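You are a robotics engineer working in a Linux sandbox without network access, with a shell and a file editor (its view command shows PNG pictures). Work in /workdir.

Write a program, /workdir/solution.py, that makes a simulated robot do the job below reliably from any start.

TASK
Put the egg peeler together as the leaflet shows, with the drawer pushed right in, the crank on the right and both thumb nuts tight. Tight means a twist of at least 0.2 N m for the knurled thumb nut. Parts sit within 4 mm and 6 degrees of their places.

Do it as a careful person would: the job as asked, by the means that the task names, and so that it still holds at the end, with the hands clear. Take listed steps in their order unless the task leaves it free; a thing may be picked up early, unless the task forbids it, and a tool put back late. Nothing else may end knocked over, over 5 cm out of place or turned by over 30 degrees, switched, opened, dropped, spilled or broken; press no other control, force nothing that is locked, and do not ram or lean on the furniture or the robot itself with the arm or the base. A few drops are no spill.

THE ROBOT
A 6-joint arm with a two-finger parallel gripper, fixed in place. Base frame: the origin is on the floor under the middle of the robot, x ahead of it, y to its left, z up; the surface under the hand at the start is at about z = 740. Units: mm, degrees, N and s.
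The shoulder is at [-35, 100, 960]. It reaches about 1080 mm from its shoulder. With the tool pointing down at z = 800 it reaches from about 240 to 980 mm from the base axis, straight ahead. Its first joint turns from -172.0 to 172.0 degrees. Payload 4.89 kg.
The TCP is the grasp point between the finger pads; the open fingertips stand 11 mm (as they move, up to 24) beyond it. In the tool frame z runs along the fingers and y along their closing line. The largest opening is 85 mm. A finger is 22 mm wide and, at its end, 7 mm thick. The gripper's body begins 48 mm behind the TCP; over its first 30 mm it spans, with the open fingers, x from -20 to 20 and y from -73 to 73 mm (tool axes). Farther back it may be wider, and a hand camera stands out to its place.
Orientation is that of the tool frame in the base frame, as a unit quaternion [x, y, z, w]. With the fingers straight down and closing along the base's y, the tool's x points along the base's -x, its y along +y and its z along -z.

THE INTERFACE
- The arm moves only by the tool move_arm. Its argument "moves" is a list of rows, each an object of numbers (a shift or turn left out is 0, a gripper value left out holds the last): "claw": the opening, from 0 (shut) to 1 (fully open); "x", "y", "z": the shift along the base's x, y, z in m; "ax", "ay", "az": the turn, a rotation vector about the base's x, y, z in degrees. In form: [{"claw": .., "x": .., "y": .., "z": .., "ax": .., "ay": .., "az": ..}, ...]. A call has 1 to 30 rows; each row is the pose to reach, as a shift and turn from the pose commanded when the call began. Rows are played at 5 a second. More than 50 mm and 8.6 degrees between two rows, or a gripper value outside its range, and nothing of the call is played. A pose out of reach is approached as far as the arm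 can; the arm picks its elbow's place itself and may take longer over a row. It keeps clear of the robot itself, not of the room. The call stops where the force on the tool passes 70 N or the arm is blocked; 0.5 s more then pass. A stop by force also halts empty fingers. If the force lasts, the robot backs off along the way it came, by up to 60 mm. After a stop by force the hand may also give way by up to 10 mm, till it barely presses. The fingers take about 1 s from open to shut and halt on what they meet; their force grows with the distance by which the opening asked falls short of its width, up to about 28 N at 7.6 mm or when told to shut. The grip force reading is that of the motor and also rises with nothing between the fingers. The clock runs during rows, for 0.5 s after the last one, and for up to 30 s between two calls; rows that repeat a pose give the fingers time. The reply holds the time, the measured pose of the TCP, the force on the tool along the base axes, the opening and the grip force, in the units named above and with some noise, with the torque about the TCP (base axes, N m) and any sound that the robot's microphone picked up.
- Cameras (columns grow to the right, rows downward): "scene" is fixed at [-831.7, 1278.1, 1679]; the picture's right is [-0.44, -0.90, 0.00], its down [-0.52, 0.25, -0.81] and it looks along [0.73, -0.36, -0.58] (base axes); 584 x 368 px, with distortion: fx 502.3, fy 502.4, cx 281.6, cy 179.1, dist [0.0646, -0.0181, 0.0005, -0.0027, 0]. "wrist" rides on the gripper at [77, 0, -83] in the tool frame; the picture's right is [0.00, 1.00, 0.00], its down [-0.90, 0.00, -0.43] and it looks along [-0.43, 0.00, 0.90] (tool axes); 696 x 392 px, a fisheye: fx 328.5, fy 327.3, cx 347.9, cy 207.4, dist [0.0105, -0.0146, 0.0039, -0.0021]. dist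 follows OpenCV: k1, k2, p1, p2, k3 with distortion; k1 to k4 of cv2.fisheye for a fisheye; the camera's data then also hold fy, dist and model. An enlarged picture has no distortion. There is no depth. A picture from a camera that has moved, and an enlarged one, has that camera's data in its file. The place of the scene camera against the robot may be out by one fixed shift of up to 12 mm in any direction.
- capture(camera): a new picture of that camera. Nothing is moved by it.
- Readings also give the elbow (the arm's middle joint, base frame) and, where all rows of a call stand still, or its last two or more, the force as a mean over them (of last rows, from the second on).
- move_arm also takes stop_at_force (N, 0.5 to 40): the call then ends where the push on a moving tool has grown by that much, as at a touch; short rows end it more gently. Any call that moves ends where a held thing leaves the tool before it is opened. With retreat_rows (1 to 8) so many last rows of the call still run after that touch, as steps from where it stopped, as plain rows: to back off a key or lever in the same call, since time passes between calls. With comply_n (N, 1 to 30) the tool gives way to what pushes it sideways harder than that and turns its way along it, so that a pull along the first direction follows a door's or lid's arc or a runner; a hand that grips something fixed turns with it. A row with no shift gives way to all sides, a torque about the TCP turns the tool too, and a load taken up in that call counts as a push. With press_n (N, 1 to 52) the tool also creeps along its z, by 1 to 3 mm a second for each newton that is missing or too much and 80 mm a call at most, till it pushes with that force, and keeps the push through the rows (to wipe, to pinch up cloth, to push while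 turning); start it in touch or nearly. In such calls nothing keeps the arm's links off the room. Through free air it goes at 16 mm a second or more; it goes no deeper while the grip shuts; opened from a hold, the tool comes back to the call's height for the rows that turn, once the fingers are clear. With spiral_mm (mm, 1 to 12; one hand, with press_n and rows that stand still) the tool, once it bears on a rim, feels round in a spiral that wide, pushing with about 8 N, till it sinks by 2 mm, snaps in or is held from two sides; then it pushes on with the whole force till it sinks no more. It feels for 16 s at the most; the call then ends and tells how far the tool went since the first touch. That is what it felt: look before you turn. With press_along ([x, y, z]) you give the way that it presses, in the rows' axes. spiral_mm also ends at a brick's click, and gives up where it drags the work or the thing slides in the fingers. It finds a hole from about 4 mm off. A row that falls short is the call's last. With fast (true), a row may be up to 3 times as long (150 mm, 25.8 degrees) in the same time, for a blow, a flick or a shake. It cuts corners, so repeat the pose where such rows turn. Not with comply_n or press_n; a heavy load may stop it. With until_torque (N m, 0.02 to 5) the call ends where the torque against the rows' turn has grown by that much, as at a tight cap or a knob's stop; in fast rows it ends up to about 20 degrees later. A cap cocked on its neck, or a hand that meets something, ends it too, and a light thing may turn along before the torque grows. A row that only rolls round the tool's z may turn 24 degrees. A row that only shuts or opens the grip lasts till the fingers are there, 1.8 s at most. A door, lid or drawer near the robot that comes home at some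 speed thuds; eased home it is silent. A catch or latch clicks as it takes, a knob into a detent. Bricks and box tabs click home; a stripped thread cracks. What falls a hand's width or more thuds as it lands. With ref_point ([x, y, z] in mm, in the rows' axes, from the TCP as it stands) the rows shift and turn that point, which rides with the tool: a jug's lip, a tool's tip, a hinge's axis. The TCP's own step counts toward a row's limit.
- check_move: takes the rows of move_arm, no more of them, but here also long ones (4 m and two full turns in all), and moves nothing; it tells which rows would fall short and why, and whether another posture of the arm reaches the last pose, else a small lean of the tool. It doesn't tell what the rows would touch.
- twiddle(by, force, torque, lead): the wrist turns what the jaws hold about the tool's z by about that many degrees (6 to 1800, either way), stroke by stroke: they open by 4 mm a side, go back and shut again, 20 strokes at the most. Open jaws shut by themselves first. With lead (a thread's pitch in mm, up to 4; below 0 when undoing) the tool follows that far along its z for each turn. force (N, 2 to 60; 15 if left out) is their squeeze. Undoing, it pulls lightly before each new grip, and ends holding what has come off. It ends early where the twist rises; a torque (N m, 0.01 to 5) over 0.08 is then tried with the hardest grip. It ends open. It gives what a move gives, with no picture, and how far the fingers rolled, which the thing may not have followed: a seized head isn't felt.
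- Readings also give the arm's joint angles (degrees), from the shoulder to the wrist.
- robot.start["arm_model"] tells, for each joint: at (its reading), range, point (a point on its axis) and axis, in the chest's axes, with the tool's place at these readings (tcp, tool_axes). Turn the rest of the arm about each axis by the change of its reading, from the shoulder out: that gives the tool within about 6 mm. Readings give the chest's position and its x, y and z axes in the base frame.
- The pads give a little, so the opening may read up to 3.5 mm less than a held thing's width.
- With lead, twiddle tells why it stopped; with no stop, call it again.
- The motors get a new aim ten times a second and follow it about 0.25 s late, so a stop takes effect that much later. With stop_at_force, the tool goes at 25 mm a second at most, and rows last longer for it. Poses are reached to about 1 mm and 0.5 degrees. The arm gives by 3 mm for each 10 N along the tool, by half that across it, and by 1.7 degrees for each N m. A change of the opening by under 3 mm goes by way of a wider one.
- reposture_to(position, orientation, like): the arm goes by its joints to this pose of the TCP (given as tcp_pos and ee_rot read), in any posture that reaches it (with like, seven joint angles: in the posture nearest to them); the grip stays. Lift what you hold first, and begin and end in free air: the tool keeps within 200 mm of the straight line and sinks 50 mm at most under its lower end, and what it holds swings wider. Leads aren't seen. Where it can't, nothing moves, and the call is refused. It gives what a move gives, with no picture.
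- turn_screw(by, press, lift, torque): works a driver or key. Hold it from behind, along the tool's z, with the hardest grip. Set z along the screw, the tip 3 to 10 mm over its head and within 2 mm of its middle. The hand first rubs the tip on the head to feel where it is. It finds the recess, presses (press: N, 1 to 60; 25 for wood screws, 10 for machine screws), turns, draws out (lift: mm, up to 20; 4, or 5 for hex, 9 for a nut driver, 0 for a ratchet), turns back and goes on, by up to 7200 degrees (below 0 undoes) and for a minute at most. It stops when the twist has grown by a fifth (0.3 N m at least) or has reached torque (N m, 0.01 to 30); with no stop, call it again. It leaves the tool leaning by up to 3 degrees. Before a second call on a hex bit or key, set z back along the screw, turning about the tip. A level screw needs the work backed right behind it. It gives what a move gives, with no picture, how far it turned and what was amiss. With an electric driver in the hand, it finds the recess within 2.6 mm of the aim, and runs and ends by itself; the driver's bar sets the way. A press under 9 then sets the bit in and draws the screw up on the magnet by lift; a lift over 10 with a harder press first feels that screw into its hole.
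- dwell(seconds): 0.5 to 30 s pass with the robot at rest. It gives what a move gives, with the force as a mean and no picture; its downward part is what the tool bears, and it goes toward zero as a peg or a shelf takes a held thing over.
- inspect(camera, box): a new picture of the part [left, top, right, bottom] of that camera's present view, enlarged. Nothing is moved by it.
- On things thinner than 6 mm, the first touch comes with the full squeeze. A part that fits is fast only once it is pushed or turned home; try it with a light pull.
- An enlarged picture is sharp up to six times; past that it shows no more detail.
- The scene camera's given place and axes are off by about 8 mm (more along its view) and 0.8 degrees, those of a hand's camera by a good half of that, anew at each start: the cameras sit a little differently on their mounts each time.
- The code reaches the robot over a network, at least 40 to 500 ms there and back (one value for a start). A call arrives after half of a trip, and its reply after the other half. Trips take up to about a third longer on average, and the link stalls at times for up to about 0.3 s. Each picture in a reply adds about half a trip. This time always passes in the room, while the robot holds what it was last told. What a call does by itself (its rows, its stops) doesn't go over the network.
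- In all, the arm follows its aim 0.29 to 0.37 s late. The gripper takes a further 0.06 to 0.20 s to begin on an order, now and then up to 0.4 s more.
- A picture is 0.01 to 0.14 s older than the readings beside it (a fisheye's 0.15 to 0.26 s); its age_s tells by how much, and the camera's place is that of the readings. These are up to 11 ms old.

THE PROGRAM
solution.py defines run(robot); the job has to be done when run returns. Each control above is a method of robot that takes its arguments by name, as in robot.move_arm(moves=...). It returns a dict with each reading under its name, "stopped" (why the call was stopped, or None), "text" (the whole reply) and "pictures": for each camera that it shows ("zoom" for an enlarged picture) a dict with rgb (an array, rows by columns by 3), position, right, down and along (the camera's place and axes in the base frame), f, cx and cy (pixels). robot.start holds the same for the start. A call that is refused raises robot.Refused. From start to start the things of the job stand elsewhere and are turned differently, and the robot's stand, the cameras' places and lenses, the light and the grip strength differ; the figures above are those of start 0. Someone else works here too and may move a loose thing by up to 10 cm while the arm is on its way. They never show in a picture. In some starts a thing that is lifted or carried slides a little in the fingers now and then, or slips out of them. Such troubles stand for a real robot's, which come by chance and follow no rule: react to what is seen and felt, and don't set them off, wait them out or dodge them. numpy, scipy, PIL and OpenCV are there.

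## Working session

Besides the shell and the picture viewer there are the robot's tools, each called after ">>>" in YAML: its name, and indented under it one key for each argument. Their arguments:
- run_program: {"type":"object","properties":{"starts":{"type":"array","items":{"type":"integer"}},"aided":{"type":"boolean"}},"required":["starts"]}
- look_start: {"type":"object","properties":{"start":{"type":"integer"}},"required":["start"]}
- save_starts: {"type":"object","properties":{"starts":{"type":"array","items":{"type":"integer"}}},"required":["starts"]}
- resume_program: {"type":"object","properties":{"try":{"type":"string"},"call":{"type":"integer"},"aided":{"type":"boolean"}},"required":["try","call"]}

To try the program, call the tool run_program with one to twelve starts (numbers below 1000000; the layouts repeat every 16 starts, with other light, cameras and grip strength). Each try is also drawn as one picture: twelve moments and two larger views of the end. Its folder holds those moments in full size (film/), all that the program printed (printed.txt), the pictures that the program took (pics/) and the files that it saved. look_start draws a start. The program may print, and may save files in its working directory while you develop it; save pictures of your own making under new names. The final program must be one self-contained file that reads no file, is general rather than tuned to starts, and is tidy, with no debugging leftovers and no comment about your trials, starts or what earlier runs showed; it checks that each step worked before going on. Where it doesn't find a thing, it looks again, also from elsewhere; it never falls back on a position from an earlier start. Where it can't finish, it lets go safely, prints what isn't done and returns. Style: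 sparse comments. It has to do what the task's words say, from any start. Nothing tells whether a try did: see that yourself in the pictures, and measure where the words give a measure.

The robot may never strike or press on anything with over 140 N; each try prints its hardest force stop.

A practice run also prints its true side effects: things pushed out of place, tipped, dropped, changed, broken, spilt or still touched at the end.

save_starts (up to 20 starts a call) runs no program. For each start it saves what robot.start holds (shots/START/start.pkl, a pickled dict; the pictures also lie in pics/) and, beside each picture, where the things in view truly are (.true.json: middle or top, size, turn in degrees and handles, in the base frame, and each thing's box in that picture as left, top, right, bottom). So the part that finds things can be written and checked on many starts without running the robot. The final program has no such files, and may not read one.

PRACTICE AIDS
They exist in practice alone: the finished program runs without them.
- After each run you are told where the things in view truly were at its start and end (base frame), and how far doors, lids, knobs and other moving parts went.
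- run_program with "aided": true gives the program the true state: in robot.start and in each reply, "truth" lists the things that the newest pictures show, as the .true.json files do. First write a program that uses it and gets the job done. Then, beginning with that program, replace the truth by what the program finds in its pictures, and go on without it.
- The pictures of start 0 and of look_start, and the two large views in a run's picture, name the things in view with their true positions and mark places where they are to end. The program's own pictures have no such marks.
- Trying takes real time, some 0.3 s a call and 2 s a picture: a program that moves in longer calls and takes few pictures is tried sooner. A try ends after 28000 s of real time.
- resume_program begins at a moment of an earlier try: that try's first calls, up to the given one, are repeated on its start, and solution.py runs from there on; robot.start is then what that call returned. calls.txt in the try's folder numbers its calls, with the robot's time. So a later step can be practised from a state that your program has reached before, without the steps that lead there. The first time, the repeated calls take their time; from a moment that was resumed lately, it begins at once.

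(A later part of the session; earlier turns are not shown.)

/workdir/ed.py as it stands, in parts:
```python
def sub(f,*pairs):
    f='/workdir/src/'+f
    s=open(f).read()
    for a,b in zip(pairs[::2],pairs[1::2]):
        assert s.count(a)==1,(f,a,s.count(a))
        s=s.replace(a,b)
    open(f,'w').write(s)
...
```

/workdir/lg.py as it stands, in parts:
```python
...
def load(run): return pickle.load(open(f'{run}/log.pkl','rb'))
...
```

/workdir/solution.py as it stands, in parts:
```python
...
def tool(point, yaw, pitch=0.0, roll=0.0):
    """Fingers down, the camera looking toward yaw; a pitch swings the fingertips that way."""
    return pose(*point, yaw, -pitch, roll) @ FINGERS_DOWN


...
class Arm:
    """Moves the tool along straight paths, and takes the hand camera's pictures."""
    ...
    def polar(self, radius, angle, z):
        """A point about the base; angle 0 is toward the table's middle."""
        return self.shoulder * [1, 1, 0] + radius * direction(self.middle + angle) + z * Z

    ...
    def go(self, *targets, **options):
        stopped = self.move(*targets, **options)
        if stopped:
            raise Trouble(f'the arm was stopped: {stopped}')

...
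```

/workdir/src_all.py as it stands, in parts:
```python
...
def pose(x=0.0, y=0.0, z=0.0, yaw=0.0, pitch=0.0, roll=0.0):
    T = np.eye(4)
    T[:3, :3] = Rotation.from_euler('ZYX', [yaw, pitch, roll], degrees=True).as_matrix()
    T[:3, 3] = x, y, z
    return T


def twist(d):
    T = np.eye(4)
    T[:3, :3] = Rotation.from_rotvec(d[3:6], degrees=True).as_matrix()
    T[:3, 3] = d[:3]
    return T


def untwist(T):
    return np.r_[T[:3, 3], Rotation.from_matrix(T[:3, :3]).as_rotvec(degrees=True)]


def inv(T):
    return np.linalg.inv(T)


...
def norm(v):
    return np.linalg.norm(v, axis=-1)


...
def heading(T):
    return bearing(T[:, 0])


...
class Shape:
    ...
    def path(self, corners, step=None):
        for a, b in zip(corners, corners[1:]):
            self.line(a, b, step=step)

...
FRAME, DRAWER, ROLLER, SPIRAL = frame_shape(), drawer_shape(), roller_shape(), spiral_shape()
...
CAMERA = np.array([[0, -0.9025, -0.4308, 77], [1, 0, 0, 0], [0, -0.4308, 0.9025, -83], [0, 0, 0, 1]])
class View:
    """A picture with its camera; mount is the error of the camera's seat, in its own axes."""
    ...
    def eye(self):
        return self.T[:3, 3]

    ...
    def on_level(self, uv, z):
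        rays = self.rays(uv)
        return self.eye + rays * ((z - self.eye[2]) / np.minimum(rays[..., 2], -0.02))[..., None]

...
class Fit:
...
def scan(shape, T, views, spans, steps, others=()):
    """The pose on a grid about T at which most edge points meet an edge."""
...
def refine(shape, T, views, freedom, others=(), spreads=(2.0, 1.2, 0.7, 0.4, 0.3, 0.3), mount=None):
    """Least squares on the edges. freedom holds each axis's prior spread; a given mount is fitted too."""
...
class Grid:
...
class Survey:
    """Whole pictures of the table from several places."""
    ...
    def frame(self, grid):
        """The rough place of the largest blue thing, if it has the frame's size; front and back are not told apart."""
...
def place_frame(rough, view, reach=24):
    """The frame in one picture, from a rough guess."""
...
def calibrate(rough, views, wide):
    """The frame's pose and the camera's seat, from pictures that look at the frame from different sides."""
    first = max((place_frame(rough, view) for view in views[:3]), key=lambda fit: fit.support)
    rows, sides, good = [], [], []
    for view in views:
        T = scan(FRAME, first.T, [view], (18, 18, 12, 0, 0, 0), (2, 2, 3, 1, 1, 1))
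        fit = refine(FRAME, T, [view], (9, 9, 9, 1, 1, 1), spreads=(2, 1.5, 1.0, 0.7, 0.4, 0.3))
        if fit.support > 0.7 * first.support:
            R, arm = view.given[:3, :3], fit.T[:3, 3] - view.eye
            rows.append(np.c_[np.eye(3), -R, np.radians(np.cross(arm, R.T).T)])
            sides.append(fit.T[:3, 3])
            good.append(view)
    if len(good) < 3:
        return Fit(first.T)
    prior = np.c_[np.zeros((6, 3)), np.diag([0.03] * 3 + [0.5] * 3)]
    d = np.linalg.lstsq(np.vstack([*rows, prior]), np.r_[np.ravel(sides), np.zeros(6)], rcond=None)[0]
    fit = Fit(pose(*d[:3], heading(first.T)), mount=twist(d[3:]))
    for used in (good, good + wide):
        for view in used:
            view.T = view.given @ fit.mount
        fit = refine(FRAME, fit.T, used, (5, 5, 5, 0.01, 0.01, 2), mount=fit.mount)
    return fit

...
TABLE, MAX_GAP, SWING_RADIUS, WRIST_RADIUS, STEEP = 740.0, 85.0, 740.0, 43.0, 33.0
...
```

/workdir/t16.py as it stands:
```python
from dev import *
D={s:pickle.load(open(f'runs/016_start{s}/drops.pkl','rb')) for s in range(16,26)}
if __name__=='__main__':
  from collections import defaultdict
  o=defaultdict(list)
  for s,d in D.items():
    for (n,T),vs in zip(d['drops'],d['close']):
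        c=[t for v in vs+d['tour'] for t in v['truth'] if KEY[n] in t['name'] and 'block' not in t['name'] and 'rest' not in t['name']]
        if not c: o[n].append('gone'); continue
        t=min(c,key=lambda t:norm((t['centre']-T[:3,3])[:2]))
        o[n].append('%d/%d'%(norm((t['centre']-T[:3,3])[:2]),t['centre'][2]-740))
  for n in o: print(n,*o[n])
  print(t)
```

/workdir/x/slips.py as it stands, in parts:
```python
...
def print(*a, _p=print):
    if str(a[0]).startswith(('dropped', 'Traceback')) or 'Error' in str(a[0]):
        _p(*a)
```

```bash
cd /workdir; for d in runs/01[5-9]* runs/020*; do echo $d $(grep -m1 calibrate $d/log.txt | cut -c12-) $(grep -m1 loose $d/log.txt | grep -o "drawer', \[[^]]*\]"); done; cat lg.py pm.py t7.py
```

```text
runs/015_start64 calibrate <0.76 n9472> drawer', [160.6, 634.6, 739.3, -70.7]
runs/015_start65 calibrate <0.78 n9065> drawer', [295.3, 554.4, 739.8, -33.5]
runs/015_start66 calibrate <0.78 n8741> drawer', [102.2, 655.2, 738.6, 136.0]
runs/015_start67 calibrate <0.75 n8548> drawer', [237.6, 602.4, 738.9, -38.6]
runs/015_start68 calibrate <0.80 n9176> drawer', [538.9, 449.1, 739.6, -90.1]
runs/015_start70 calibrate <0.81 n8636> drawer', [40.7, 605.2, 739.4, 137.1]
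runs/015_start71 calibrate <0.77 n8573> drawer', [140.4, 590.8, 739.4, 23.3]
runs/015_start72 calibrate <0.76 n9094> drawer', [463.9, 462.7, 739.9, -90.2]
runs/015_start73 calibrate <0.78 n9257> drawer', [187.1, 639.0, 739.8, -51.4]
runs/015_start74 calibrate <0.77 n9063> drawer', [295.4, 651.2, 739.3, -47.3]
runs/015_start75 calibrate <0.74 n9077> drawer', [261.2, 548.5, 739.6, 132.9]
runs/015_start79 calibrate <0.79 n9294> drawer', [122.8, 550.2, 739.7, -49.0]
runs/016_start16 calibrate <0.78 n9203> drawer', [161.1, 633.7, 739.1, -71.1]
runs/016_start17 calibrate <0.74 n8725> drawer', [295.0, 554.1, 739.1, -33.6]
runs/016_start18 calibrate <0.77 n9149> drawer', [101.3, 654.8, 739.4, 135.8]
runs/016_start19 calibrate <0.78 n8718> drawer', [238.4, 602.1, 740.0, -38.7]
runs/016_start20 calibrate <0.76 n8805> drawer', [538.4, 449.5, 739.3, -90.3]
runs/016_start21 calibrate <0.75 n9270> drawer', [191.0, 619.8, 739.7, -43.7]
runs/016_start22 calibrate <0.77 n8521> drawer', [41.2, 604.3, 738.9, 138.1]
runs/016_start23 calibrate <0.80 n8985> drawer', [139.6, 591.4, 739.1, 23.9]
runs/016_start24 calibrate <0.78 n9352> drawer', [464.2, 461.6, 738.9, -90.4]
runs/016_start25 calibrate <0.75 n9535> drawer', [187.6, 639.7, 739.9, -50.6]
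runs/017_start80 calibrate <0.79 n8807> drawer', [158.9, 634.0, 739.0, -70.8]
runs/017_start81 calibrate <0.78 n9049> drawer', [294.7, 554.6, 739.1, -33.4]
runs/017_start82 calibrate <0.80 n8744> drawer', [101.0, 654.3, 739.0, 135.9]
runs/017_start83 calibrate <0.73 n9231> drawer', [237.9, 602.0, 739.8, -38.7]
runs/017_start84 calibrate <0.76 n9060> drawer', [538.6, 449.7, 739.1, -89.6]
runs/017_start85 calibrate <0.76 n9192> drawer', [190.3, 619.8, 739.3, -43.4]
runs/017_start86 calibrate <0.79 n7994> drawer', [39.9, 605.3, 738.8, 136.9]
runs/017_start87 calibrate <0.80 n9039> drawer', [139.6, 591.1, 739.3, 23.9]
runs/017_start88 calibrate <0.76 n9507> drawer', [463.4, 462.6, 739.3, -90.3]
runs/017_start89 calibrate <0.76 n9533> drawer', [187.7, 638.7, 739.5, -51.4]
runs/017_start90 calibrate <0.80 n8931> drawer', [295.5, 651.3, 739.3, -47.4]
runs/017_start91 calibrate <0.70 n9441> drawer', [262.8, 547.3, 739.2, 134.0]
runs/018_start80 calibrate <0.79 n8806> drawer', [158.9, 633.9, 739.2, -70.7]
runs/018_start85 calibrate <0.76 n9130> drawer', [190.1, 619.7, 739.5, -43.3]
runs/018_start86 calibrate <0.77 n8042> drawer', [39.9, 605.3, 738.8, 137.0]
runs/018_start87 calibrate <0.81 n9005> drawer', [139.6, 591.1, 739.3, 23.9]
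runs/018_start89 calibrate <0.79 n9549> drawer', [187.7, 638.9, 739.4, -51.4]
runs/018_start90 calibrate <0.81 n8956> drawer', [295.5, 651.4, 739.5, -47.3]
runs/019_start100 calibrate <0.82 n8855> drawer', [537.9, 450.0, 739.8, -89.7]
runs/019_start101 calibrate <0.78 n9399> drawer', [190.3, 620.1, 739.4, -43.2]
runs/019_start102 calibrate <0.80 n9168> drawer', [40.7, 604.4, 738.8, 137.9]
runs/019_start103 calibrate <0.72 n9210> drawer', [140.3, 592.1, 740.6, 23.2]
runs/019_start96 calibrate <0.77 n9345> drawer', [161.2, 633.5, 739.3, -71.2]
runs/019_start97 calibrate <0.80 n8623> drawer', [294.7, 554.4, 739.4, -33.3]
runs/019_start98 calibrate <0.79 n9331> drawer', [101.1, 654.1, 739.4, 135.9]
runs/019_start99 calibrate <0.78 n9554> drawer', [238.5, 601.8, 740.0, -38.7]
runs/020_start104 calibrate <0.54 n9488> drawer', [464.6, 461.5, 739.2, -90.4]
runs/020_start105 calibrate <0.76 n9437> drawer', [185.8, 638.7, 744.3, -51.3]
runs/020_start106 calibrate <0.82 n9151> drawer', [295.2, 651.3, 739.9, -47.3]
runs/020_start107 calibrate <0.75 n9313> drawer', [263.5, 547.2, 739.9, 134.6]
runs/020_start108 calibrate <0.76 n9117> drawer', [235.1, 528.7, 739.7, -50.5]
runs/020_start109 calibrate <0.78 n8864> drawer', [168.8, 521.6, 738.8, -45.1]
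import pickle,sys,numpy as np
from PIL import Image
def load(run): return pickle.load(open(f'{run}/log.pkl','rb'))
def mont(ims,out,cols=3,scale=1):
    ims=[Image.fromarray(np.ascontiguousarray(i)) for i in ims]
    w=max(i.width for i in ims);h=max(i.height for i in ims)
    rows=(len(ims)+cols-1)//cols
    M=Image.new('RGB',(w*cols,h*rows))
    for k,i in enumerate(ims): M.paste(i,((k%cols)*w,(k//cols)*h))
    if scale!=1: M=M.resize((int(M.width*scale),int(M.height*scale)),Image.LANCZOS)
    M.save(out)
import sys,glob,cv2,numpy as np
def pm(run,ns,out='v/a.png',cols=4,h=330):
    ims=[]
    for n in ns:
        f=glob.glob(f'runs/{run}/pics/{n:03d}_*.png')[0]; i=cv2.imread(f); i=cv2.resize(i,None,fx=h/i.shape[0],fy=h/i.shape[0],interpolation=cv2.INTER_AREA)
        c=np.zeros((h,int(h*1.78),3),np.uint8); i=i[:,:c.shape[1]]; c[:,:i.shape[1]]=i; cv2.putText(c,f'{run[-3:]} {n}',(3,15),0,.5,(0,255,255),1); ims.append(c)
    return ims
def out(ims,cols=3,f='v/a.png'):
    while len(ims)%cols: ims.append(0*ims[0])
    cv2.imwrite(f,np.vstack([np.hstack(ims[i:i+cols]) for i in range(0,len(ims),cols)]))
from dev import *
class R: pass
def bench_of(s):
    d=pickle.load(open(f'v/sv{s}.pkl','rb')); r=R(); r.start=pickle.load(open(f'shots/{s%16}/start.pkl','rb'))
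    arm=Arm(r); b=Bench(arm); b.F=d['F']; b.loose=[Part(SH[n],T) for n,T in d['parts']]; b.grid=Grid([d['mid']],620,3)
    log,_=load(f"runs/010_start{s}"); b.views=[xview(l,d['mount']) for l in log if l[0]=='survey']
    b.map_table(Survey(b.views,b.table,d['mid'])); b.truth=d['truth']; return b
def picture(b):
    G=b.grid; im=np.zeros((*G.size,3),np.uint8); im[b.open]=150; im[b.wood]=(200,120,40); im[b.unknown]=(90,0,90)
    b.P=lambda p:cv2.convexHull(np.rint((p[:,:2]-G.low)/3).astype(np.int32)[:,::-1].copy())
    for sh,T in b.loose: cv2.polylines(im,[b.P(footprint(sh,T))],True,(0,255,0))
    cv2.polylines(im,[b.P(footprint(FRAME,b.F))],True,(0,200,255))
    for t in b.truth:
        if 'leaf' in t['name']: cv2.polylines(im,[b.P(apply(pose(*t['centre'],t['yaw']),rectangle((-210,210),(-96,96))))],True,(255,0,0))
    return im
SS=[32,33,34,35,36,37,40,42,43,45,46,47]
```

```bash
cd /workdir; ls runs/020_start105/pics | head -40 | tr '\n' ' '; cat runs/020_start105/pics/011_*.json; echo; head -32 runs/020_start105/calls.txt | cut -c1-150; cat src/e_arm.py
```

```text
000_scene.json 000_scene.png 000_wrist.json 000_wrist.png 002_wrist.json 002_wrist.png 005_wrist.json 005_wrist.png 007_wrist.json 007_wrist.png 009_wrist.json 009_wrist.png 012_wrist.json 012_wrist.png 014_wrist.json 014_wrist.png 016_wrist.json 016_wrist.png 019_wrist.json 019_wrist.png 021_wrist.json 021_wrist.png 024_wrist.json 024_wrist.png 028_zoom.json 028_zoom.png 031_zoom.json 031_zoom.png 033_zoom.json 033_zoom.png 036_zoom.json 036_zoom.png 038_zoom.json 038_zoom.png 041_zoom.json 041_zoom.png 049_zoom.json 049_zoom.png 071_zoom.json 071_zoom.png 
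1 3.0 s move_arm
2 3.2 s capture
3 5.5 s move_arm
4 5.6 s capture
5 8.0 s move_arm
6 8.1 s capture
7 10.2 s move_arm
8 10.2 s capture
9 12.6 s move_arm
10 12.7 s capture
11 15.0 s move_arm
12 15.1 s capture
13 17.2 s move_arm
14 17.3 s capture
15 19.8 s move_arm
16 19.9 s capture
17 22.4 s move_arm
18 22.5 s capture
19 25.1 s move_arm
20 25.1 s capture
21 35.2 s move_arm
22 37.1 s move_arm
23 37.2 s inspect
24 41.8 s move_arm
25 41.9 s inspect
26 46.1 s move_arm
27 46.2 s inspect
28 48.0 s move_arm
29 48.1 s inspect
30 52.9 s move_arm
31 53.0 s inspect
32 85.7 s move_arm

# ---------------------------------------------------------------- the arm

TABLE, MAX_GAP, SWING_RADIUS, WRIST_RADIUS, STEEP = 740.0, 85.0, 740.0, 43.0, 33.0


class Arm:
    """Moves the tool along straight paths, and takes the hand camera's pictures."""

    def __init__(self, robot):
        self.robot, self.reading = robot, robot.start
        self.aim, self.landings = self.T, np.full(2, 4)
        self.mount = np.eye(4)
        self.lens = View(robot.start['pictures']['wrist'])
        self.lens_shift = self.lens.eye - (self.T @ CAMERA)[:3, 3]
        model = robot.start['arm_model']
        points, axis = np.array(model['point']), np.array(model['axis'][1])
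        flat = points - np.outer(points @ axis, axis)
        self.shoulder = points[0] + robot.start['chest position']
        self.span = norm(flat[3] - flat[1]) + norm(flat[4] - flat[3])
        self.offset, self.wrist = (points[6] - points[0]) @ axis, norm(flat[6] - flat[4] - (flat[6] - flat[4])[2] * Z)
        self.length = (points[4] - model['tcp']) @ -np.array(model['tool_axes'][2])
        scene = View(robot.start['pictures']['scene'])
        self.middle = self.outward(scene.on_level(scene.centre, TABLE))

    @property
    def T(self):
        T = pose(*self.reading['tcp_pos'])
        T[:3, :3] = Rotation.from_quat(self.reading['ee_rot']).as_matrix()
        return T

    @property
    def gap(self):
        return self.reading['finger_gap']

    @property
    def force(self):
        return np.array(self.reading.get('mean force', self.reading['ft_force']))

    @property
    def torque(self):
        return np.array(self.reading['ft_torque'])

    @property
    def relaxed(self):
        return norm(self.force) < 5 and norm(self.torque) < 0.4

    def links(self, T):
        """The wrist's centre at T, the first joint's angle, and the directions of the wrist's two links."""
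        centre = T[:3, 3] - self.length * T[:3, 2]
        w = centre - self.shoulder
        first = bearing(w) - np.degrees(np.arcsin(min(1.0, self.offset / norm(w[:2]))))
        side = direction(first + 90)
        return centre, first, side, unit(np.cross(side, T[:3, 2]))

    def posture(self, T):
        """The first and last joint's angles at T, and the reach that is left."""
        centre, first, side, link = self.links(T)
        last = np.degrees(np.arctan2(np.cross(link, T[:3, 0]) @ T[:3, 2], link @ T[:3, 0]))
        return first, last, self.span - norm(centre - self.shoulder + self.wrist * link - self.offset * side)

    def wrist_balls(self, T):
        """The centres of balls that enclose the wrist and the end of the forearm."""
        centre, _, side, link = self.links(T)
        bend = centre + (self.wrist + 10) * link
        end = centre + self.wrist * link - (self.offset + 15) * side
        corners = [centre + 100 * T[:3, 2], centre - 20 * T[:3, 2], bend, end, end + 150 * unit(self.shoulder + 500 * Z - end)]
        return np.linspace(corners[:-1], corners[1:], 5).reshape(-1, 3)

    def reaches(self, T, spare=6.0, turn=170.0):
        (centre, _, side, _), (_, last, left) = self.links(T), self.posture(T)
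        steady = abs(side @ T[:3, 2]) < 0.87 and T[2, 2] < 0.05 and abs(T[2, 0]) < 0.985
        near = min(norm(point[:2] - self.shoulder[:2]) for point in (centre, T[:3, 3]))
        return steady and left > spare and abs(last) < turn and near > 260

    def outward(self, point):
        return bearing(point[:2] - self.shoulder[:2])

    def polar(self, radius, angle, z):
        """A point about the base; angle 0 is toward the table's middle."""
        return self.shoulder * [1, 1, 0] + radius * direction(self.middle + angle) + z * Z

    def within_reach(self, T):
        """T drawn toward the base as far as it takes."""
        T = T.copy()
        while self.posture(T)[2] < 8 and norm(T[:2, 3] - self.shoulder[:2]) > 300:
            T[:3, 3] -= 5 * direction(self.outward(T[:3, 3]))
        return T

    def unwound(self, T):
        first, last, _ = self.posture(T)
        angles = tool_angles(T)
        angles[0] = first - last + wrap(angles[0] - first + last)
        return np.r_[T[:3, 3], angles]

    def call(self, name, **arguments):
        try:
            self.reading = getattr(self.robot, name)(**arguments)
        except self.robot.Refused as error:
            raise Trouble(f'{name} was refused: {error}')
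        return self.reading

    def lose_aim(self):
        self.aim, self.landings = self.T, np.ones(2, int)

    def play(self, poses, gap=None, **options):
        """One call; returns why it stopped, or None."""
        rows = []
        for T in poses:
            turn = Rotation.from_matrix(T[:3, :3] @ self.aim[:3, :3].T).as_rotvec(degrees=True)
            values = map(float, [*(T[:3, 3] - self.aim[:3, 3]) / 1000, *turn])
            rows.append(dict(zip(('x', 'y', 'z', 'ax', 'ay', 'az'), values)))
            if gap is not None:
                rows[-1]['claw'] = float(np.clip(gap / MAX_GAP, 0, 1))
        start = self.aim
        stopped = self.call('move_arm', moves=rows, **options)['stopped']
        self.aim = poses[-1].copy()
        if stopped and 'left the tool' in stopped:
            self.lose_aim()
            raise Trouble('it slipped out of the fingers')
        if stopped:
            way = unit(self.aim[:3, 3] - start[:3, 3])
            self.aim[:3, 3] += way * ((self.T - self.aim)[:3, 3] @ way)
        miss = untwist(inv(self.aim) @ self.T).reshape(2, 3)
        astray = (norm(miss) > [3, 1.5]).any()
        if astray and (stopped or self.relaxed):
            self.lose_aim()
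        elif not stopped and self.relaxed:
            # The motors land about their aim, so the mean landing tells where that aim is.
            moved = np.max([norm(untwist(inv(start) @ T).reshape(2, 3)) for T in poses], 0) > [10, 3]
            self.landings = np.minimum(self.landings + moved, 10)
            self.aim = self.aim @ twist((miss * (moved / self.landings)[:, None]).ravel())
        return stopped

    def move(self, *targets, gap=None, step=45.0, turn=8.0, rest=1, free=False, **options):
        """Straight through the targets. Only in free air may the wrist take the long way round."""
        poses, a = [], self.unwound(self.aim)
        for target in targets:
            b = self.unwound(target)
            if not free and (abs(b[3] - a[3]) > 180 or self.posture(target)[2] < 0):
                raise Trouble('a pose is out of reach')
            n = int(max(1, np.ceil(norm(b[:3] - a[:3]) / step), np.ceil(np.abs(b[3:] - a[3:]).sum() / turn)))
            poses += [tool(v[:3], *v[3:]) for v in np.linspace(a, b, n + 1)[1:]]
            a = b
        poses += poses[-1:] * rest
        while poses:
            turned = [norm(untwist(inv(self.aim) @ T)[3:]) for T in poses[:30]]
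            n = next((i for i, angle in enumerate(turned) if angle > 165), len(turned))
            stopped = self.play(poses[:n], gap, **options)
            if stopped:
                return stopped
            poses = poses[n:]
        return None

    def go(self, *targets, **options):
        stopped = self.move(*targets, **options)
        if stopped:
            raise Trouble(f'the arm was stopped: {stopped}')

    def grip(self, gap):
        self.play([self.aim] * 3, gap)
        return self.gap

    def drawn_in(self, T):
        """T drawn toward the table's middle, where the wrist has room to turn."""
        T, middle = T.copy(), self.polar(SWING_RADIUS - 90, 0, T[2, 3])
        while norm(T[:2, 3] - self.shoulder[:2]) > SWING_RADIUS:
            T[:3, 3] += 5 * unit(middle - T[:3, 3])
        return self.within_reach(T)

    def travel(self, target, height, **options):
        """Up to the height, across, and down to the target; wide turns are made nearer to the base."""
        def column(T):
            rise = max(0.0, height - T[2, 3])
            top = self.within_reach(raised(T, rise))
            while rise > 0 and self.posture(raised(T, rise))[2] < 8:
                rise -= 5
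            swing = self.drawn_in(upright(top) if lean(T) > STEEP else top)
            return [raised(T, max(rise, 0)), top, swing if wide else top]
        change = self.unwound(target) - self.unwound(self.aim)
        wide = abs(change[3]) > 25 or norm(change[:2]) > 200 or norm(change[4:]) > 50
        way = [self.aim, *column(self.aim), *column(target)[::-1], target]
        self.go(*[b for a, b in zip(way, way[1:]) if np.abs(a - b).max() > 1e-3] or [target], free=True, **options)

    def square_up(self, T, tolerance):
        """Swings the wrist to and fro until it lands on T's heading."""
        self.go(T)
        for attempt in range(10):
            if abs(untwist(self.T @ inv(T))[5]) < tolerance:
                break
            self.go(tool(T[:3, 3], *tool_angles(T) + (3.5 + 0.3 * attempt) * (-1) ** attempt * X), T)

    def look(self, points=None, whole=False):
        """The whole picture, or enlarged: the part of it that holds the points, or its whole middle."""
        if points is None and not whole:
            picture = self.robot.capture(camera='wrist')['pictures']['wrist']
        else:
            self.lens.T = self.T @ CAMERA @ self.mount
            size = np.array(self.lens.rgb.shape[1::-1])
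            uv = np.array([(0, 0), size]) if whole else self.lens.project(points)
            low, high = (uv.min(0) - 12).clip([120, 0], size - [180, 60]), (uv.max(0) + 12).clip(60, size - [120, 0])
            box = [int(v) for v in (*low, *np.maximum(high, low + 60))]
            picture = self.robot.inspect(camera='wrist', box=box)['pictures']['zoom']
        view = View({**picture, 'position': picture['position'] - self.lens_shift}, None, self.gap, self.mount)
        view.hand = view.given @ inv(CAMERA)
        return view

    def viewpoint(self, target, distance, yaw, pitch, floor):
        """A pose above the floor level from which the camera sees the target, leaning outward if reach asks for it."""
        axis = np.cross(direction(self.outward(target)), Z)
        for extra, angle in itertools.product(range(0, 400, 20), range(0, 50, 5)):
            T = twist(np.r_[0, 0, 0, axis * angle]) @ tool((0, 0, 0), yaw, pitch)
            T[:3, 3] = target - apply(T @ CAMERA, (distance + extra) * np.array([0, -0.17, 0.98]))
            if self.reaches(T) and T[2, 3] >= floor:
                return T
        return Nonecat: 'runs/020_start105/pics/011_*.json': No such file or directory
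```

```bash
cd /workdir; cat runs/020_start105/pics/028_zoom.json | head -c 900; echo; cat runs/020_start105/pics/002_wrist.json | head -c 900; echo; cat runs/020_start105/pics/000_wrist.json | head -c 900; ls shots; cat t18.py | head -30
```

```text
{"position": [339.6, 717.3, 1093.7], "right": [0.9265, 0.3762, -0.0027], "down": [0.375, -0.9238, -0.0775], "along": [-0.0316, 0.0709, -0.997], "f": 562.4, "cx": 319.9, "cy": 445.1, "age_s": 0.224}
{"position": [381.8, 315.3, 1131.0], "right": [-0.6996, 0.7145, 0.0003], "down": [0.6596, 0.6457, 0.3848], "along": [0.2747, 0.2694, -0.923], "f": 328.5, "cx": 347.9, "cy": 207.4, "fy": 327.3, "dist": [0.0105, -0.0146, 0.0039, -0.0021], "model": "fisheye", "age_s": 0.225}
{"position": [67.7, 610.9, 1161.5], "right": [0.0, 1.0, 0.0002], "down": [0.9024, -0.0001, 0.431], "along": [0.431, 0.0001, -0.9024], "f": 328.5, "cx": 347.9, "cy": 207.4, "fy": 327.3, "dist": [0.0105, -0.0146, 0.0039, -0.0021], "model": "fisheye", "age_s": 0.22}0
1
10
11
12
13
14
15
2
3
4
5
6
7
8
9
from t16 import *
import multiprocessing as mp
import os
WIDE=os.environ.get('WIDE')
def truth_for(n,T,vs):
    c=[t for v in vs for t in v['truth'] if KEY[n] in t['name'] and 'block' not in t['name'] and 'rest' not in t['name']]
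    return c
def case(a):
    s,k=a; d=D[s]; n,T=d['drops'][k]; vs=d['close'][k]; shape=SH[n]
    if len(vs)<2: return None
    centre=np.r_[T[:2,3],d['F'][2,3]]; views=[lview(e) for e in vs]
    if WIDE: views=sorted([lview(e) for e in d['tour']],key=lambda v:norm(v.on_level(v.centre-[0,60],740)-centre))[:5]
    t0=time.time()
    sv=Survey(views,d['F'][2,3],centre)
    fit=sv.seek(KINDS[shape],centre,250 if WIDE else 110,[(FRAME,d['F'])])
    c=truth_for(n,T,vs)
    if not c: return (s,k,n,'not in view; merit %.2f'%fit.merit,fit.T)
    m=apply(fit.T,MID[n]); t=min(c,key=lambda t:norm(t['centre']-m))
    tilt=np.degrees(np.arccos(np.clip(fit.T[2,2],-1,1)))
    err=norm(t['centre']-m)
    wrong=[f.merit for f in sv.fits if min(norm(apply(f.T,MID[n])-x['centre']) for x in c)>8]
    return (s,k,n,'err %.1f tilt %d/%d sup %.2f col %.2f n%d merit %.2f best wrong %.2f  %.0fs %s'%(err,tilt,t.get('tilt',0),fit.support,fit.colour,fit.count,fit.merit,max(wrong,default=0),time.time()-t0,'BAD' if err>3.5 else ''),fit.T)
if __name__=='__main__':
    names=sys.argv[1:]
    jobs=[(s,k) for s,d in D.items() for k,(n,T) in enumerate(d['drops']) if any(x in n for x in names)]
    with mp.Pool(2) as p: R=[r for r in p.map(case,jobs,1) if r]
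    for r in sorted(R,key=lambda r:r[2]): print(*r[:4])
    pickle.dump(R,open('v/seek.pkl','wb'))
```

```bash
cd /workdir; cat > tc.py <<'E'
from dev import *
import multiprocessing as mp, os
def pics(run):
    fs=sorted(glob.glob(f'runs/{run}/pics/*_wrist.json')+glob.glob(f'runs/{run}/pics/*_zoom.json'))
    js=[json.load(open(f)) for f in fs]
    L=load(f'runs/{run}')
    P=np.array([j['position'] for j in js]); A=np.array([j['along']+j['right'] for j in js])
    shifts=[]
    for e in L[:12]:
        g=e['view']['given']; k=np.argmin(norm(P-g[:3,3])+300*norm(A-np.r_[g[:3,2],g[:3,0]])); shifts.append(P[k]-g[:3,3])
    shift=np.median(shifts,0)
    def view(i,gap):
        j=dict(js[i]); j['rgb']=cv2.imread(fs[i][:-4]+'png')[...,::-1].copy(); j['position']=np.array(j['position'])-shift
        v=View(j,None,gap); v.hand=v.given@inv(CAMERA); return v
    wide=[view(i,6.) for i in range(1,11)]
    zs=[i for i in range(11,16) if 'zoom' in fs[i]]
    return wide,[view(i,85.) for i in zs],shift
def case(run):
    wide,views,shift=pics(run)
    centre=np.mean([v.on_level(v.centre,740) for v in wide],0)
    rough=Survey(wide,TABLE,centre).frame(Grid([centre],620,3))
    t0=time.time()
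    fit=calibrate(rough,views[2::-1]+views[3:],wide)
    sup=[refine(FRAME,fit.T,[v],[0]*6,spreads=(.3,)).support for v in views]
    return f'{run} {fit.support:.2f} {untwist(fit.T)[[0,1,2,5]]} mount {untwist(fit.mount) if fit.mount is not None else None} sup {np.array(sup)} {time.time()-t0:.0f}s'
if __name__=='__main__':
    runs=sys.argv[1:] or [os.path.basename(d) for d in sorted(glob.glob('runs/01[5679]*')+glob.glob('runs/02*'))]
    with mp.Pool(2) as p:
        for r in p.imap(case,runs): print(r,flush=True)
E
python tc.py 020_start104 020_start105 017_start89 019_start103 017_start91 020_start106
```

```text
020_start104 0.54 [733.49 421.96 739.23   8.82] mount [ 6.33  0.23 -2.45  0.23 -0.09  0.14] sup [0.75 0.78 0.84 0.79 0.78] 4s
020_start105 0.75 [313.02 767.09 744.32 -58.02] mount [ -2.15  -3.62 -16.37  -0.23  -0.08   0.52] sup [0.9  0.85 0.75 0.83 0.87] 4s
017_start89 0.76 [315.08 766.98 739.52 -57.91] mount [ 1.23 -2.88  9.42  0.05  0.21  0.23] sup [0.88 0.85 0.82 0.83 0.89] 4smultiprocessing.pool.RemoteTraceback: 
"""
Traceback (most recent call last):
  File "/workdir/tc.py", line 19, in case
    wide,views,shift=pics(run)
                     ~~~~^^^^^
  File "/workdir/tc.py", line 6, in pics
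    L=load(f'runs/{run}')
  File "/workdir/lg.py", line 3, in load
    def load(run): return pickle.load(open(f'{run}/log.pkl','rb'))
                                      ~~~~^^^^^^^^^^^^^^^^^^^^^^^
FileNotFoundError: [Errno 2] No such file or directory: 'runs/019_start103/log.pkl'
"""

The above exception was the direct cause of the following exception:

Traceback (most recent call last):
  File "/workdir/tc.py", line 29, in <module>
    for r in p.imap(case,runs): print(r,flush=True)
             ~~~~~~^^^^^^^^^^^
FileNotFoundError: [Errno 2] No such file or directory: 'runs/019_start103/log.pkl'
```

```bash
cd /workdir; cat > tc2.py <<'E'
from tc import *
for run in ['020_start105','020_start104']:
    wide,views,shift=pics(run); print(shift)
    centre=np.mean([v.on_level(v.centre,740) for v in wide],0)
    rough=Survey(wide,TABLE,centre).frame(Grid([centre],620,3))
    views=views[2::-1]+views[3:]
    first = max((place_frame(rough, view) for view in views[:3]), key=lambda fit: fit.support)
    rows, sides, good = [], [], []
    for view in views:
        T = scan(FRAME, first.T, [view], (18, 18, 12, 0, 0, 0), (2, 2, 3, 1, 1, 1))
        fit = refine(FRAME, T, [view], (9, 9, 9, 1, 1, 1), spreads=(2, 1.5, 1.0, 0.7, 0.4, 0.3))
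        print(round(fit.support,2),untwist(fit.T),view.given[:3,2])
        R, arm = view.given[:3, :3], fit.T[:3, 3] - view.eye
        rows.append(np.c_[np.eye(3), -R, np.radians(np.cross(arm, R.T).T)]); sides.append(fit.T[:3, 3]); good.append(view)
    prior = np.c_[np.zeros((6, 3)), np.diag([0.03] * 3 + [0.5] * 3)]
    d = np.linalg.lstsq(np.vstack([*rows, prior]), np.r_[np.ravel(sides), np.zeros(6)], rcond=None)[0]
    print(d, np.vstack(rows)@d-np.ravel(sides))
    fit = Fit(pose(*d[:3], heading(first.T)), mount=twist(d[3:]))
    for used in (good, good + wide, good+wide, good+wide):
        for view in used: view.T = view.given @ fit.mount
        fit = refine(FRAME, fit.T, used, (5, 5, 5, 0.01, 0.01, 2), mount=fit.mount)
        print(round(fit.support,3),untwist(fit.T),untwist(fit.mount),fit.sigma[[2,8]])
    print([round(refine(FRAME,fit.T,[v],[0]*6,spreads=(.3,)).support,2) for v in wide])
E
python tc2.py
```

```text
[ 2.4  1.1 -5.7]
0.83 [313.65 776.3  731.16  -0.27  -0.11 -57.53] [ 0.13  0.41 -0.9 ]
0.86 [321.94 768.49 730.84  -0.28   0.22 -57.5 ] [ 0.43 -0.02 -0.9 ]
0.9 [315.6  766.93 728.07   0.14   0.08 -57.52] [-0.03  0.07 -1.  ]
0.86 [315.11 779.58 733.62  -0.14  -0.17 -57.5 ] [ 0.2   0.62 -0.76]
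0.88 [304.32 770.38 730.9    0.06  -0.12 -57.54] [-0.36  0.23 -0.9 ]
[312.89 767.1  744.41  -1.22  -2.63 -16.17  -0.04  -0.19   0.29] [ 0.02  0.1  -0.23  0.21  0.14  0.07 -0.16  0.03  0.06 -0.04 -0.27  0.1  -0.04 -0.    0.01]
0.855 [313.02 767.17 744.36  -0.    -0.   -57.81] [ -1.82  -3.19 -16.3   -0.12  -0.12   0.28] [0.14 0.13]
0.755 [313.02 767.09 744.32  -0.     0.   -58.02] [ -2.15  -3.62 -16.37  -0.23  -0.08   0.52] [0.14 0.13]
0.758 [313.02 767.08 744.33  -0.     0.   -58.02] [ -2.19  -3.64 -16.4   -0.24  -0.07   0.53] [0.14 0.13]
0.758 [313.02 767.08 744.34  -0.     0.01 -58.02] [ -2.19  -3.64 -16.4   -0.24  -0.07   0.53] [0.14 0.13]
[0.7, 0.69, 0.76, 0.67, 0.66, 0.76, 0.64, 0.79, 0.67, 0.24]
[ 1.2 -0.4 -1. ]
0.83 [738.7  417.79 737.18  -0.07  -0.28   8.99] [ 0.3   0.18 -0.94]
0.79 [730.96 416.01 737.28  -0.25  -0.17   8.99] [ 0.31 -0.3  -0.9 ]
0.77 [727.5  422.12 736.79  -0.61   0.22   8.99] [ 0.03  0.08 -1.  ]
0.82 [738.89 417.78 737.58  -0.06  -0.18   8.98] [ 0.56  0.34 -0.76]
0.79 [738.42 425.29 737.37  -0.12   0.14   8.98] [-0.12  0.41 -0.9 ]
[733.47 421.6  739.03   5.44   0.88  -1.98   0.36   0.04   0.15] [ 0.04  0.02  0.06  0.02 -0.18 -0.01  0.07  0.08 -0.1  -0.22  0.06  0.08  0.08  0.01 -0.03]
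0.787 [733.49 421.99 739.24  -0.     0.     8.6 ] [ 6.41  0.21 -2.39  0.22 -0.15  0.35] [0.15 0.14]
0.54 [733.49 421.96 739.23  -0.01   0.     8.82] [ 6.33  0.23 -2.45  0.23 -0.09  0.14] [0.14 0.13]
0.711 [733.51 421.86 739.17  -0.01   0.     9.19] [ 5.66  0.2  -2.41  0.23  0.11 -0.2 ] [0.14 0.13]
0.717 [733.52 421.84 739.16  -0.02   0.     9.22] [ 5.6   0.28 -2.4   0.25  0.13 -0.23] [0.14 0.13]
[0.65, 0.51, 0.75, 0.68, 0.61, 0.63, 0.58, 0.69, 0.73, 0.0]
```

>>> save_starts:
  starts: [105,104,89]

```text
shots/105: start.pkl, pics/000_scene.true.json, pics/000_wrist.true.json
shots/104: start.pkl, pics/000_scene.true.json, pics/000_wrist.true.json
shots/89: start.pkl, pics/000_scene.true.json, pics/000_wrist.true.json
```

```bash
cd /workdir; cat > tc3.py <<'E'
from tc import *
for s in sorted(map(int,os.listdir('shots'))):
    st=pickle.load(open(f'shots/{s}/start.pkl','rb'))
    T=pose(*st['tcp_pos']); T[:3,:3]=Rotation.from_quat(st['ee_rot']).as_matrix()
    v=View(st['pictures']['wrist'])
    print(s, v.eye-(T@CAMERA)[:3,3], untwist(inv(T@CAMERA)@v.given), st['chest position'])
E
python tc3.py
```

```text
0 [-0.7  1.4 -1. ] [ 1.4  -1.06  0.6  -0.   -0.05 -0.04] [-0.2, -0.1, 960.0]
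1 [-0.3  1.1 -1.1] [ 1.1  -0.74  0.86  0.01 -0.   -0.11] [-0.1, 0.1, 960.0]
2 [ 1.2  0.2 -0.6] [ 0.2   0.82  1.06  0.01  0.01 -0.04] [-0.0, -0.0, 960.0]
3 [-0.9 -0.9 -1. ] [-0.9  -1.24  0.51  0.04  0.03 -0.04] [-0.0, 0.1, 960.0]
4 [-1.1 -0.6 -0.8] [-0.6  -1.34  0.25  0.04 -0.1  -0.01] [-0.1, 0.1, 959.9]
5 [-1.2  0.4 -1.1] [ 0.4  -1.56  0.48  0.04 -0.12  0.02] [-0.2, 0.1, 960.0]
6 [-0.7  0.9 -0.9] [ 0.9  -1.02  0.51  0.02 -0.1  -0.  ] [-0.0, -0.1, 959.9]
7 [ 1.    0.67 -0.8 ] [ 0.66  0.56  1.15 -0.08 -0.03  0.02] [-0.0, 0.1, 960.0]
8 [ 0.7 -1.5 -1. ] [-1.5   0.2   1.2  -0.05 -0.03  0.02] [-0.0, 0.1, 959.8]
9 [ 1.2 -0.8 -0.6] [-0.8   0.82  1.06 -0.01  0.    0.07] [0.0, -0.2, 960.0]
10 [-1.1  0.8 -0.8] [ 0.8  -1.34  0.25  0.04 -0.02 -0.03] [-0.0, -0.1, 960.1]
11 [-0.1  1.4 -1. ] [ 1.4  -0.52  0.86  0.06 -0.01  0.02] [0.0, 0.1, 960.0]
12 [-1.1  0.1 -0.6] [ 0.1  -1.25  0.07  0.06  0.02 -0.09] [-0.1, 0.0, 959.9]
13 [-0.6  1.6 -0.9] [ 1.6  -0.93  0.55  0.05 -0.04  0.08] [-0.0, 0.1, 960.0]
14 [ 0.8  0.9 -0.9] [ 0.9   0.33  1.16 -0.03 -0.02  0.08] [-0.1, -0.1, 960.0]
15 [-1.   0.2 -0.8] [ 0.2  -1.25  0.29  0.14 -0.01  0.  ] [-0.2, -0.0, 960.1]
89 [ 1.   0.3 -1. ] [ 0.3   0.47  1.33  0.02  0.08 -0.04] [0.0, -0.1, 959.8]
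104 [ 1.2 -0.4 -1. ] [-0.4   0.65  1.42  0.   -0.06 -0.  ] [-0.1, 0.0, 960.0]
105 [ 2.4  1.1 -5.7] [ 1.1  -0.29  6.18 -0.01  0.01  0.01] [0.1, 0.0, 959.9]
```

```bash
cd /workdir; cat src/[a-z]_*.py | grep -v '#dev' > solution.py; cat >> solution.py <<'E'

def run(robot):
    arm = Arm(robot)
    np.set_printoptions(precision=2, suppress=True, linewidth=200)
    print(arm.lens_shift)
    for yaw, pitch in ((0, 0), (90, 0), (-90, 20), (0, 25), (0, -25)):
        arm.go(tool(arm.polar(600, 0, 1050), arm.middle + yaw, pitch), rest=2, free=True)
        T0 = arm.T
        for r in (robot.capture(camera='wrist'), robot.inspect(camera='wrist', box=[100, 100, 300, 300])):
            if yaw == 90: print(list(r))
            v = View(list(r['pictures'].values())[0])
            hand = v.given @ inv(CAMERA)
            print(hand[:3, 3] - T0[:3, 3], (hand[:3, 3] - r['tcp_pos']) if 'tcp_pos' in r else None, untwist(inv(T0) @ hand)[3:], r.get('ee_rot'))
E
```

```text
(no output)
```

>>> run_program:
  starts: [105,104]
  aided: true

```text
start 105: the program ran to its end; ended at 21 s after 16 calls; force stops 0; side effects: none; picture: runs/022_start105/film.png
truly, at the start (base frame, mm): egg peeler frame middle [315.0, 767.0, 817.0], turned -58.0 degrees; shell drawer middle [178.0, 632.0, 757.0], turned -51.0 degrees; rubber roller middle [64.0, 884.0, 761.0], turned 51.0 degrees; rubber roller middle [114.0, 844.0, 761.0], turned 51.0 degrees; feed spiral with crank middle [-57.0, 949.0, 752.0], turned 62.0 degrees; bearing bar middle [340.0, 447.0, 748.0], turned -40.0 degrees; bearing bar middle [411.0, 416.0, 748.0], turned -52.0 degrees; copper spray pipe middle [559.0, 477.0, 790.0], turned 42.0 degrees; water funnel middle [452.0, 639.0, 773.0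], turned -26.0 degrees; splash guard middle [621.0, 409.0, 783.0], turned 42.0 degrees; knurled thumb nut middle [353.0, 544.0, 747.0], turned -125.0 degrees; knurled thumb nut middle [416.0, 532.0, 747.0], turned -80.0 degrees; roller rest middle [89.0, 864.0, 749.0], turned -39.0 degrees
truly, at the end (base frame, mm): egg peeler frame middle [315.0, 767.0, 817.0], turned -58.0 degrees; shell drawer middle [178.0, 632.0, 757.0], turned -51.0 degrees; rubber roller middle [64.0, 884.0, 761.0], turned 51.0 degrees; rubber roller middle [114.0, 844.0, 761.0], turned 51.0 degrees; feed spiral with crank middle [-57.0, 949.0, 752.0], turned 62.0 degrees; bearing bar middle [340.0, 447.0, 748.0], turned -40.0 degrees; bearing bar middle [411.0, 416.0, 748.0], turned -52.0 degrees; copper spray pipe middle [559.0, 477.0, 790.0], turned 42.0 degrees; water funnel middle [452.0, 639.0, 773.0], turned -26.0 degrees; splash guard middle [621.0, 409.0, 783.0], turned 42.0 degrees; knurled thumb nut middle [353.0, 544.0, 747.0], turned -125.0 degrees; knurled thumb nut middle [416.0, 532.0, 747.0], turned -80.0 degrees; funnel block middle [516.0, 587.0, 750.0], turned -45.0 degrees; roller rest middle [89.0, 864.0, 749.0], turned -39.0 degrees
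[ 2.4  1.1 -5.7]
[ 1.05  3.63 -5.61] None [-0.02  0.07  0.04] None
[ 0.96  3.62 -5.61] None [-0.02  0.07  0.05] None
['stopped', 'text', 'taken', 'truth', 'pictures']
[-1.6   2.15 -5.75] None [ 0.08  0.08 -0.06] None
['stopped', 'text', '2.52 times; it has an f, cx and cy of its own', 'truth', 'pictures']
[-1.6   2.16 -5.75] None [ 0.09  0.08 -0.06] None
[ 3.99  0.23 -4.2 ] None [-0.11 -0.07 -0.06] None
[ 3.99  0.25 -4.2 ] None [-0.11 -0.07 -0.07] None
[ 1.5   5.36 -4.02] None [-0.    0.06 -0.09] None
[ 1.51  5.36 -4.02] None [-0.    0.06 -0.09] None
[ 0.21  1.62 -6.22] None [ 0.07  0.04 -0.02] None
[ 0.31  1.63 -6.32] None [ 0.06  0.04 -0.02] None

start 104: the program ran to its end; ended at 20 s after 16 calls; force stops 0; side effects: none; picture: runs/022_start104/film.png
truly, at the start (base frame, mm): egg peeler frame middle [733.0, 422.0, 817.0], turned 9.0 degrees; shell drawer middle [452.0, 462.0, 757.0], turned -90.0 degrees; rubber roller middle [613.0, 703.0, 761.0], turned -19.0 degrees; rubber roller middle [592.0, 643.0, 761.0], turned -19.0 degrees; feed spiral with crank middle [566.0, 850.0, 752.0], turned 8.0 degrees; bearing bar middle [457.0, 299.0, 748.0], turned 127.0 degrees; bearing bar middle [602.0, -15.0, 748.0], turned -76.0 degrees; copper spray pipe middle [581.0, 135.0, 790.0], turned -1.0 degrees; water funnel middle [594.0, 266.0, 773.0], turned 7.0 degrees; splash guard middle [580.0, 43.0, 783.0], turned -1.0 degrees; knurled thumb nut middle [744.0, 277.0, 747.0], turned 57.0 degrees; knurled thumb nut middle [867.0, 246.0, 747.0], turned -117.0 degrees; drying stand middle [581.0, 90.0, 752.0], turned -91.0 degrees; funnel block middle [680.0, 200.0, 750.0], turned -90.0 degrees
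truly, at the end (base frame, mm): egg peeler frame middle [733.0, 422.0, 817.0], turned 9.0 degrees; shell drawer middle [452.0, 462.0, 757.0], turned -90.0 degrees; rubber roller middle [613.0, 703.0, 761.0], turned -19.0 degrees; rubber roller middle [592.0, 643.0, 761.0], turned -19.0 degrees; feed spiral with crank middle [566.0, 850.0, 752.0], turned 8.0 degrees; bearing bar middle [457.0, 299.0, 748.0], turned 127.0 degrees; bearing bar middle [602.0, -15.0, 748.0], turned -76.0 degrees; copper spray pipe middle [581.0, 135.0, 790.0], turned -1.0 degrees; water funnel middle [594.0, 266.0, 773.0], turned 7.0 degrees; splash guard middle [580.0, 43.0, 783.0], turned -1.0 degrees; knurled thumb nut middle [744.0, 277.0, 747.0], turned 57.0 degrees; knurled thumb nut middle [867.0, 246.0, 747.0], turned -117.0 degrees; funnel block middle [680.0, 200.0, 750.0], turned -90.0 degrees; drying stand middle [581.0, 90.0, 752.0], turned -91.0 degrees; roller rest middle [603.0, 673.0, 749.0], turned -109.0 degrees
[ 1.2 -0.4 -1. ]
[ 1.3  -0.68 -0.7 ] None [ 0.02 -0.03 -0.04] None
[ 1.31 -0.79 -0.69] None [ 0.02 -0.04 -0.03] None
['stopped', 'text', 'taken', 'truth', 'pictures']
[ 1.14 -0.6  -0.78] None [0.03 0.09 0.05] None
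['stopped', 'text', '2.52 times; it has an f, cx and cy of its own', 'truth', 'pictures']
[ 1.05 -0.59 -0.79] None [0.03 0.09 0.06] None
[ 1.32 -0.45 -0.52] None [ 0.04 -0.07  0.04] None
[ 1.33 -0.44 -0.52] None [ 0.04 -0.07  0.03] None
[ 1.04 -0.8  -0.83] None [ 0.01  0.01 -0.06] None
[ 1.04 -0.81 -0.82] None [ 0.01  0.01 -0.05] None
[ 1.19 -0.55 -1.06] None [ 0.05 -0.07  0.03] None
[ 1.19 -0.54 -1.05] None [ 0.05 -0.07  0.03] None
```

```bash
cd /workdir; cat ed.py; python - <<'E'
from ed import *
sub('d_find','for used in (good, good + wide):','for used in (good, good + wide, good + wide, good + wide):')
E
sed -i 's#^    runs=sys.argv.*#    runs=sys.argv[1:] or sorted([os.path.basename(d) for d in sorted(glob.glob("runs/01[5679]*")+glob.glob("runs/020*")) if os.path.exists(d+"/log.pkl")],key=lambda r:int(r.split("start")[1])%16)#' tc.py; python tc.py | cut -c1-140
```

```text
def sub(f,*pairs):
    f='/workdir/src/'+f
    s=open(f).read()
    for a,b in zip(pairs[::2],pairs[1::2]):
        assert s.count(a)==1,(f,a,s.count(a))
        s=s.replace(a,b)
    open(f,'w').write(s)
def between(f,a,b,new):
    f='/workdir/src/'+f
    s=open(f).read()
    assert s.count(a)==1,(f,a,s.count(a))
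    i=s.index(a); j=len(s) if b is None else s.index(b,i+1)
    open(f,'w').write(s[:i]+new+s[j:])
015_start64 0.76 [ 331.61  825.03  739.27 -171.7 ] mount [-2.38  0.87 -4.84 -0.17 -0.04 -0.09] sup [0.82 0.87 0.73 0.79 0.85] 4s
017_start80 0.79 [ 330.44  824.54  738.96 -171.7 ] mount [-5.15  2.49 10.81 -0.   -0.34  0.06] sup [0.79 0.88 0.81 0.83 0.83] 4s
015_start65 0.78 [427.22 730.74 739.76 103.66] mount [ 1.8   0.94 -2.31  0.    0.14 -0.04] sup [0.91 0.84 0.83 0.83 0.87] 4s
017_start81 0.78 [427.03 730.63 739.06 103.65] mount [-0.44  0.37 -7.07 -0.23  0.09  0.36] sup [0.9  0.81 0.84 0.81 0.89] 4s
015_start66 0.78 [ 337.76  764.94  738.65 -103.73] mount [ 1.86  4.14 -7.43  0.31  0.12 -0.39] sup [0.83 0.85 0.83 0.82 0.81] 4s
017_start82 0.80 [ 337.81  764.49  738.98 -103.75] mount [ -3.39   1.26 -10.05   0.11   0.19   0.39] sup [0.86 0.81 0.87 0.84 0.88] 3s
015_start67 0.75 [406.35 815.26 738.93 -44.05] mount [-3.96 -2.79 -3.92  0.26 -0.18  0.01] sup [0.87 0.86 0.78 0.8  0.88] 4s
017_start83 0.73 [405.79 815.18 739.75 -43.99] mount [ 0.31  3.62 -8.02  0.06 -0.2   0.39] sup [0.84 0.76 0.79 0.78 0.83] 3s
015_start68 0.80 [748.3  382.96 739.57  47.91] mount [ 1.78 -3.66 -3.76 -0.06  0.41  0.58] sup [0.88 0.86 0.88 0.86 0.88] 4s
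017_start84 0.76 [747.77 383.29 739.06  47.92] mount [-4.08 -0.79  1.15 -0.34 -0.08  0.55] sup [0.89 0.78 0.83 0.84 0.82] 4s
017_start85 0.76 [309.28 756.86 739.27 -42.25] mount [-3.43 -1.25 -0.18  0.07 -0.08 -0.04] sup [0.89 0.85 0.82 0.81 0.85] 4s
015_start70 0.81 [332.77 728.56 739.36 -89.01] mount [-0.41  1.68  1.1   0.32  0.29  0.23] sup [0.88 0.88 0.87 0.89 0.85] 3s
017_start86 0.79 [332.11 728.32 738.84 -88.92] mount [ 2.84  4.91  9.4  -0.27  0.22  0.14] sup [0.88 0.86 0.88 0.84 0.83] 4s
015_start71 0.77 [301.02 718.63 739.36 -46.9 ] mount [-2.27  4.23  6.05 -0.38 -0.03  0.25] sup [0.88 0.85 0.82 0.81 0.86] 3s
017_start87 0.80 [300.7  719.21 739.25 -46.87] mount [ 2.38  1.31 -6.78  0.68 -0.13 -0.12] sup [0.92 0.88 0.86 0.84 0.9 ] 3s
015_start72 0.76 [733.46 422.69 739.91   9.19] mount [ 6.42  4.72 -2.98 -0.46  0.06 -0.14] sup [0.77 0.82 0.84 0.81 0.77] 4s
017_start88 0.76 [733.05 422.76 739.28   9.2 ] mount [ 2.82 -1.38 -4.12  0.27  0.07  0.46] sup [0.85 0.8  0.83 0.85 0.79] 3s
020_start104 0.54 [733.49 421.96 739.23   8.82] mount [ 6.33  0.23 -2.45  0.23 -0.09  0.14] sup [0.75 0.78 0.84 0.79 0.78] 3s
015_start73 0.78 [314.68 766.67 739.81 -58.03] mount [ 2.54  0.88 -1.89  0.22  0.45 -0.21] sup [0.89 0.86 0.84 0.82 0.85] 3s
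017_start89 0.76 [315.08 766.98 739.52 -57.91] mount [ 1.23 -2.88  9.42  0.05  0.21  0.23] sup [0.88 0.85 0.82 0.83 0.89] 4s
020_start105 0.75 [313.02 767.09 744.32 -58.02] mount [ -2.15  -3.62 -16.37  -0.23  -0.08   0.52] sup [0.9  0.85 0.75 0.83 0.87] 4s
015_start74 0.77 [ 449.57  802.51  739.32 -133.51] mount [-5.58  1.12 -8.47 -0.08 -0.33  0.12] sup [0.77 0.83 0.84 0.87 0.79] 3s
017_start90 0.80 [ 449.5   802.6   739.35 -133.56] mount [-1.08  1.03 -2.36 -0.05  0.19  0.09] sup [0.84 0.87 0.87 0.88 0.86] 4s
020_start106 0.82 [ 449.57  802.22  739.93 -133.55] mount [-3.24 -3.2   6.02  0.17  0.02 -0.19] sup [0.86 0.87 0.89 0.87 0.86] 4s
015_start75 0.74 [423.89 781.62 739.59   4.06] mount [ 0.99 -0.61 11.4  -0.69  0.62  0.06] sup [0.82 0.82 0.77 0.74 0.84] 4s
017_start91 0.70 [424.66 781.57 739.2    3.87] mount [-6.18  3.53 -1.54  0.33  0.49  0.21] sup [0.87 0.88 0.83 0.83 0.83] 5s
020_start107 0.75 [424.26 781.52 739.91   4.05] mount [-2.14  3.35  2.11 -0.18 -0.05  0.11] sup [0.86 0.87 0.79 0.79 0.85] 4s
020_start108 0.76 [280.73 753.98 739.7  -44.2 ] mount [ 2.83 -2.14  0.76  0.14  0.21 -0.17] sup [0.87 0.86 0.8  0.8  0.85] 3s
020_start109 0.78 [273.01 674.74 738.76 -36.13] mount [-4.    3.71 -4.45 -0.05  0.02 -0.32] sup [0.86 0.87 0.85 0.82 0.83] 4s
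015_start79 0.79 [360.76 649.31 739.66 119.24] mount [ 1.03 -1.88 -2.62  0.12 -0.11  0.31] sup [0.87 0.82 0.85 0.81 0.83] 3sTraceback (most recent call last):
  File "<stdin>", line 2, in <module>
  File "/workdir/ed.py", line 3, in sub
    s=open(f).read()
      ~~~~^^^
FileNotFoundError: [Errno 2] No such file or directory: '/workdir/src/d_find'
```

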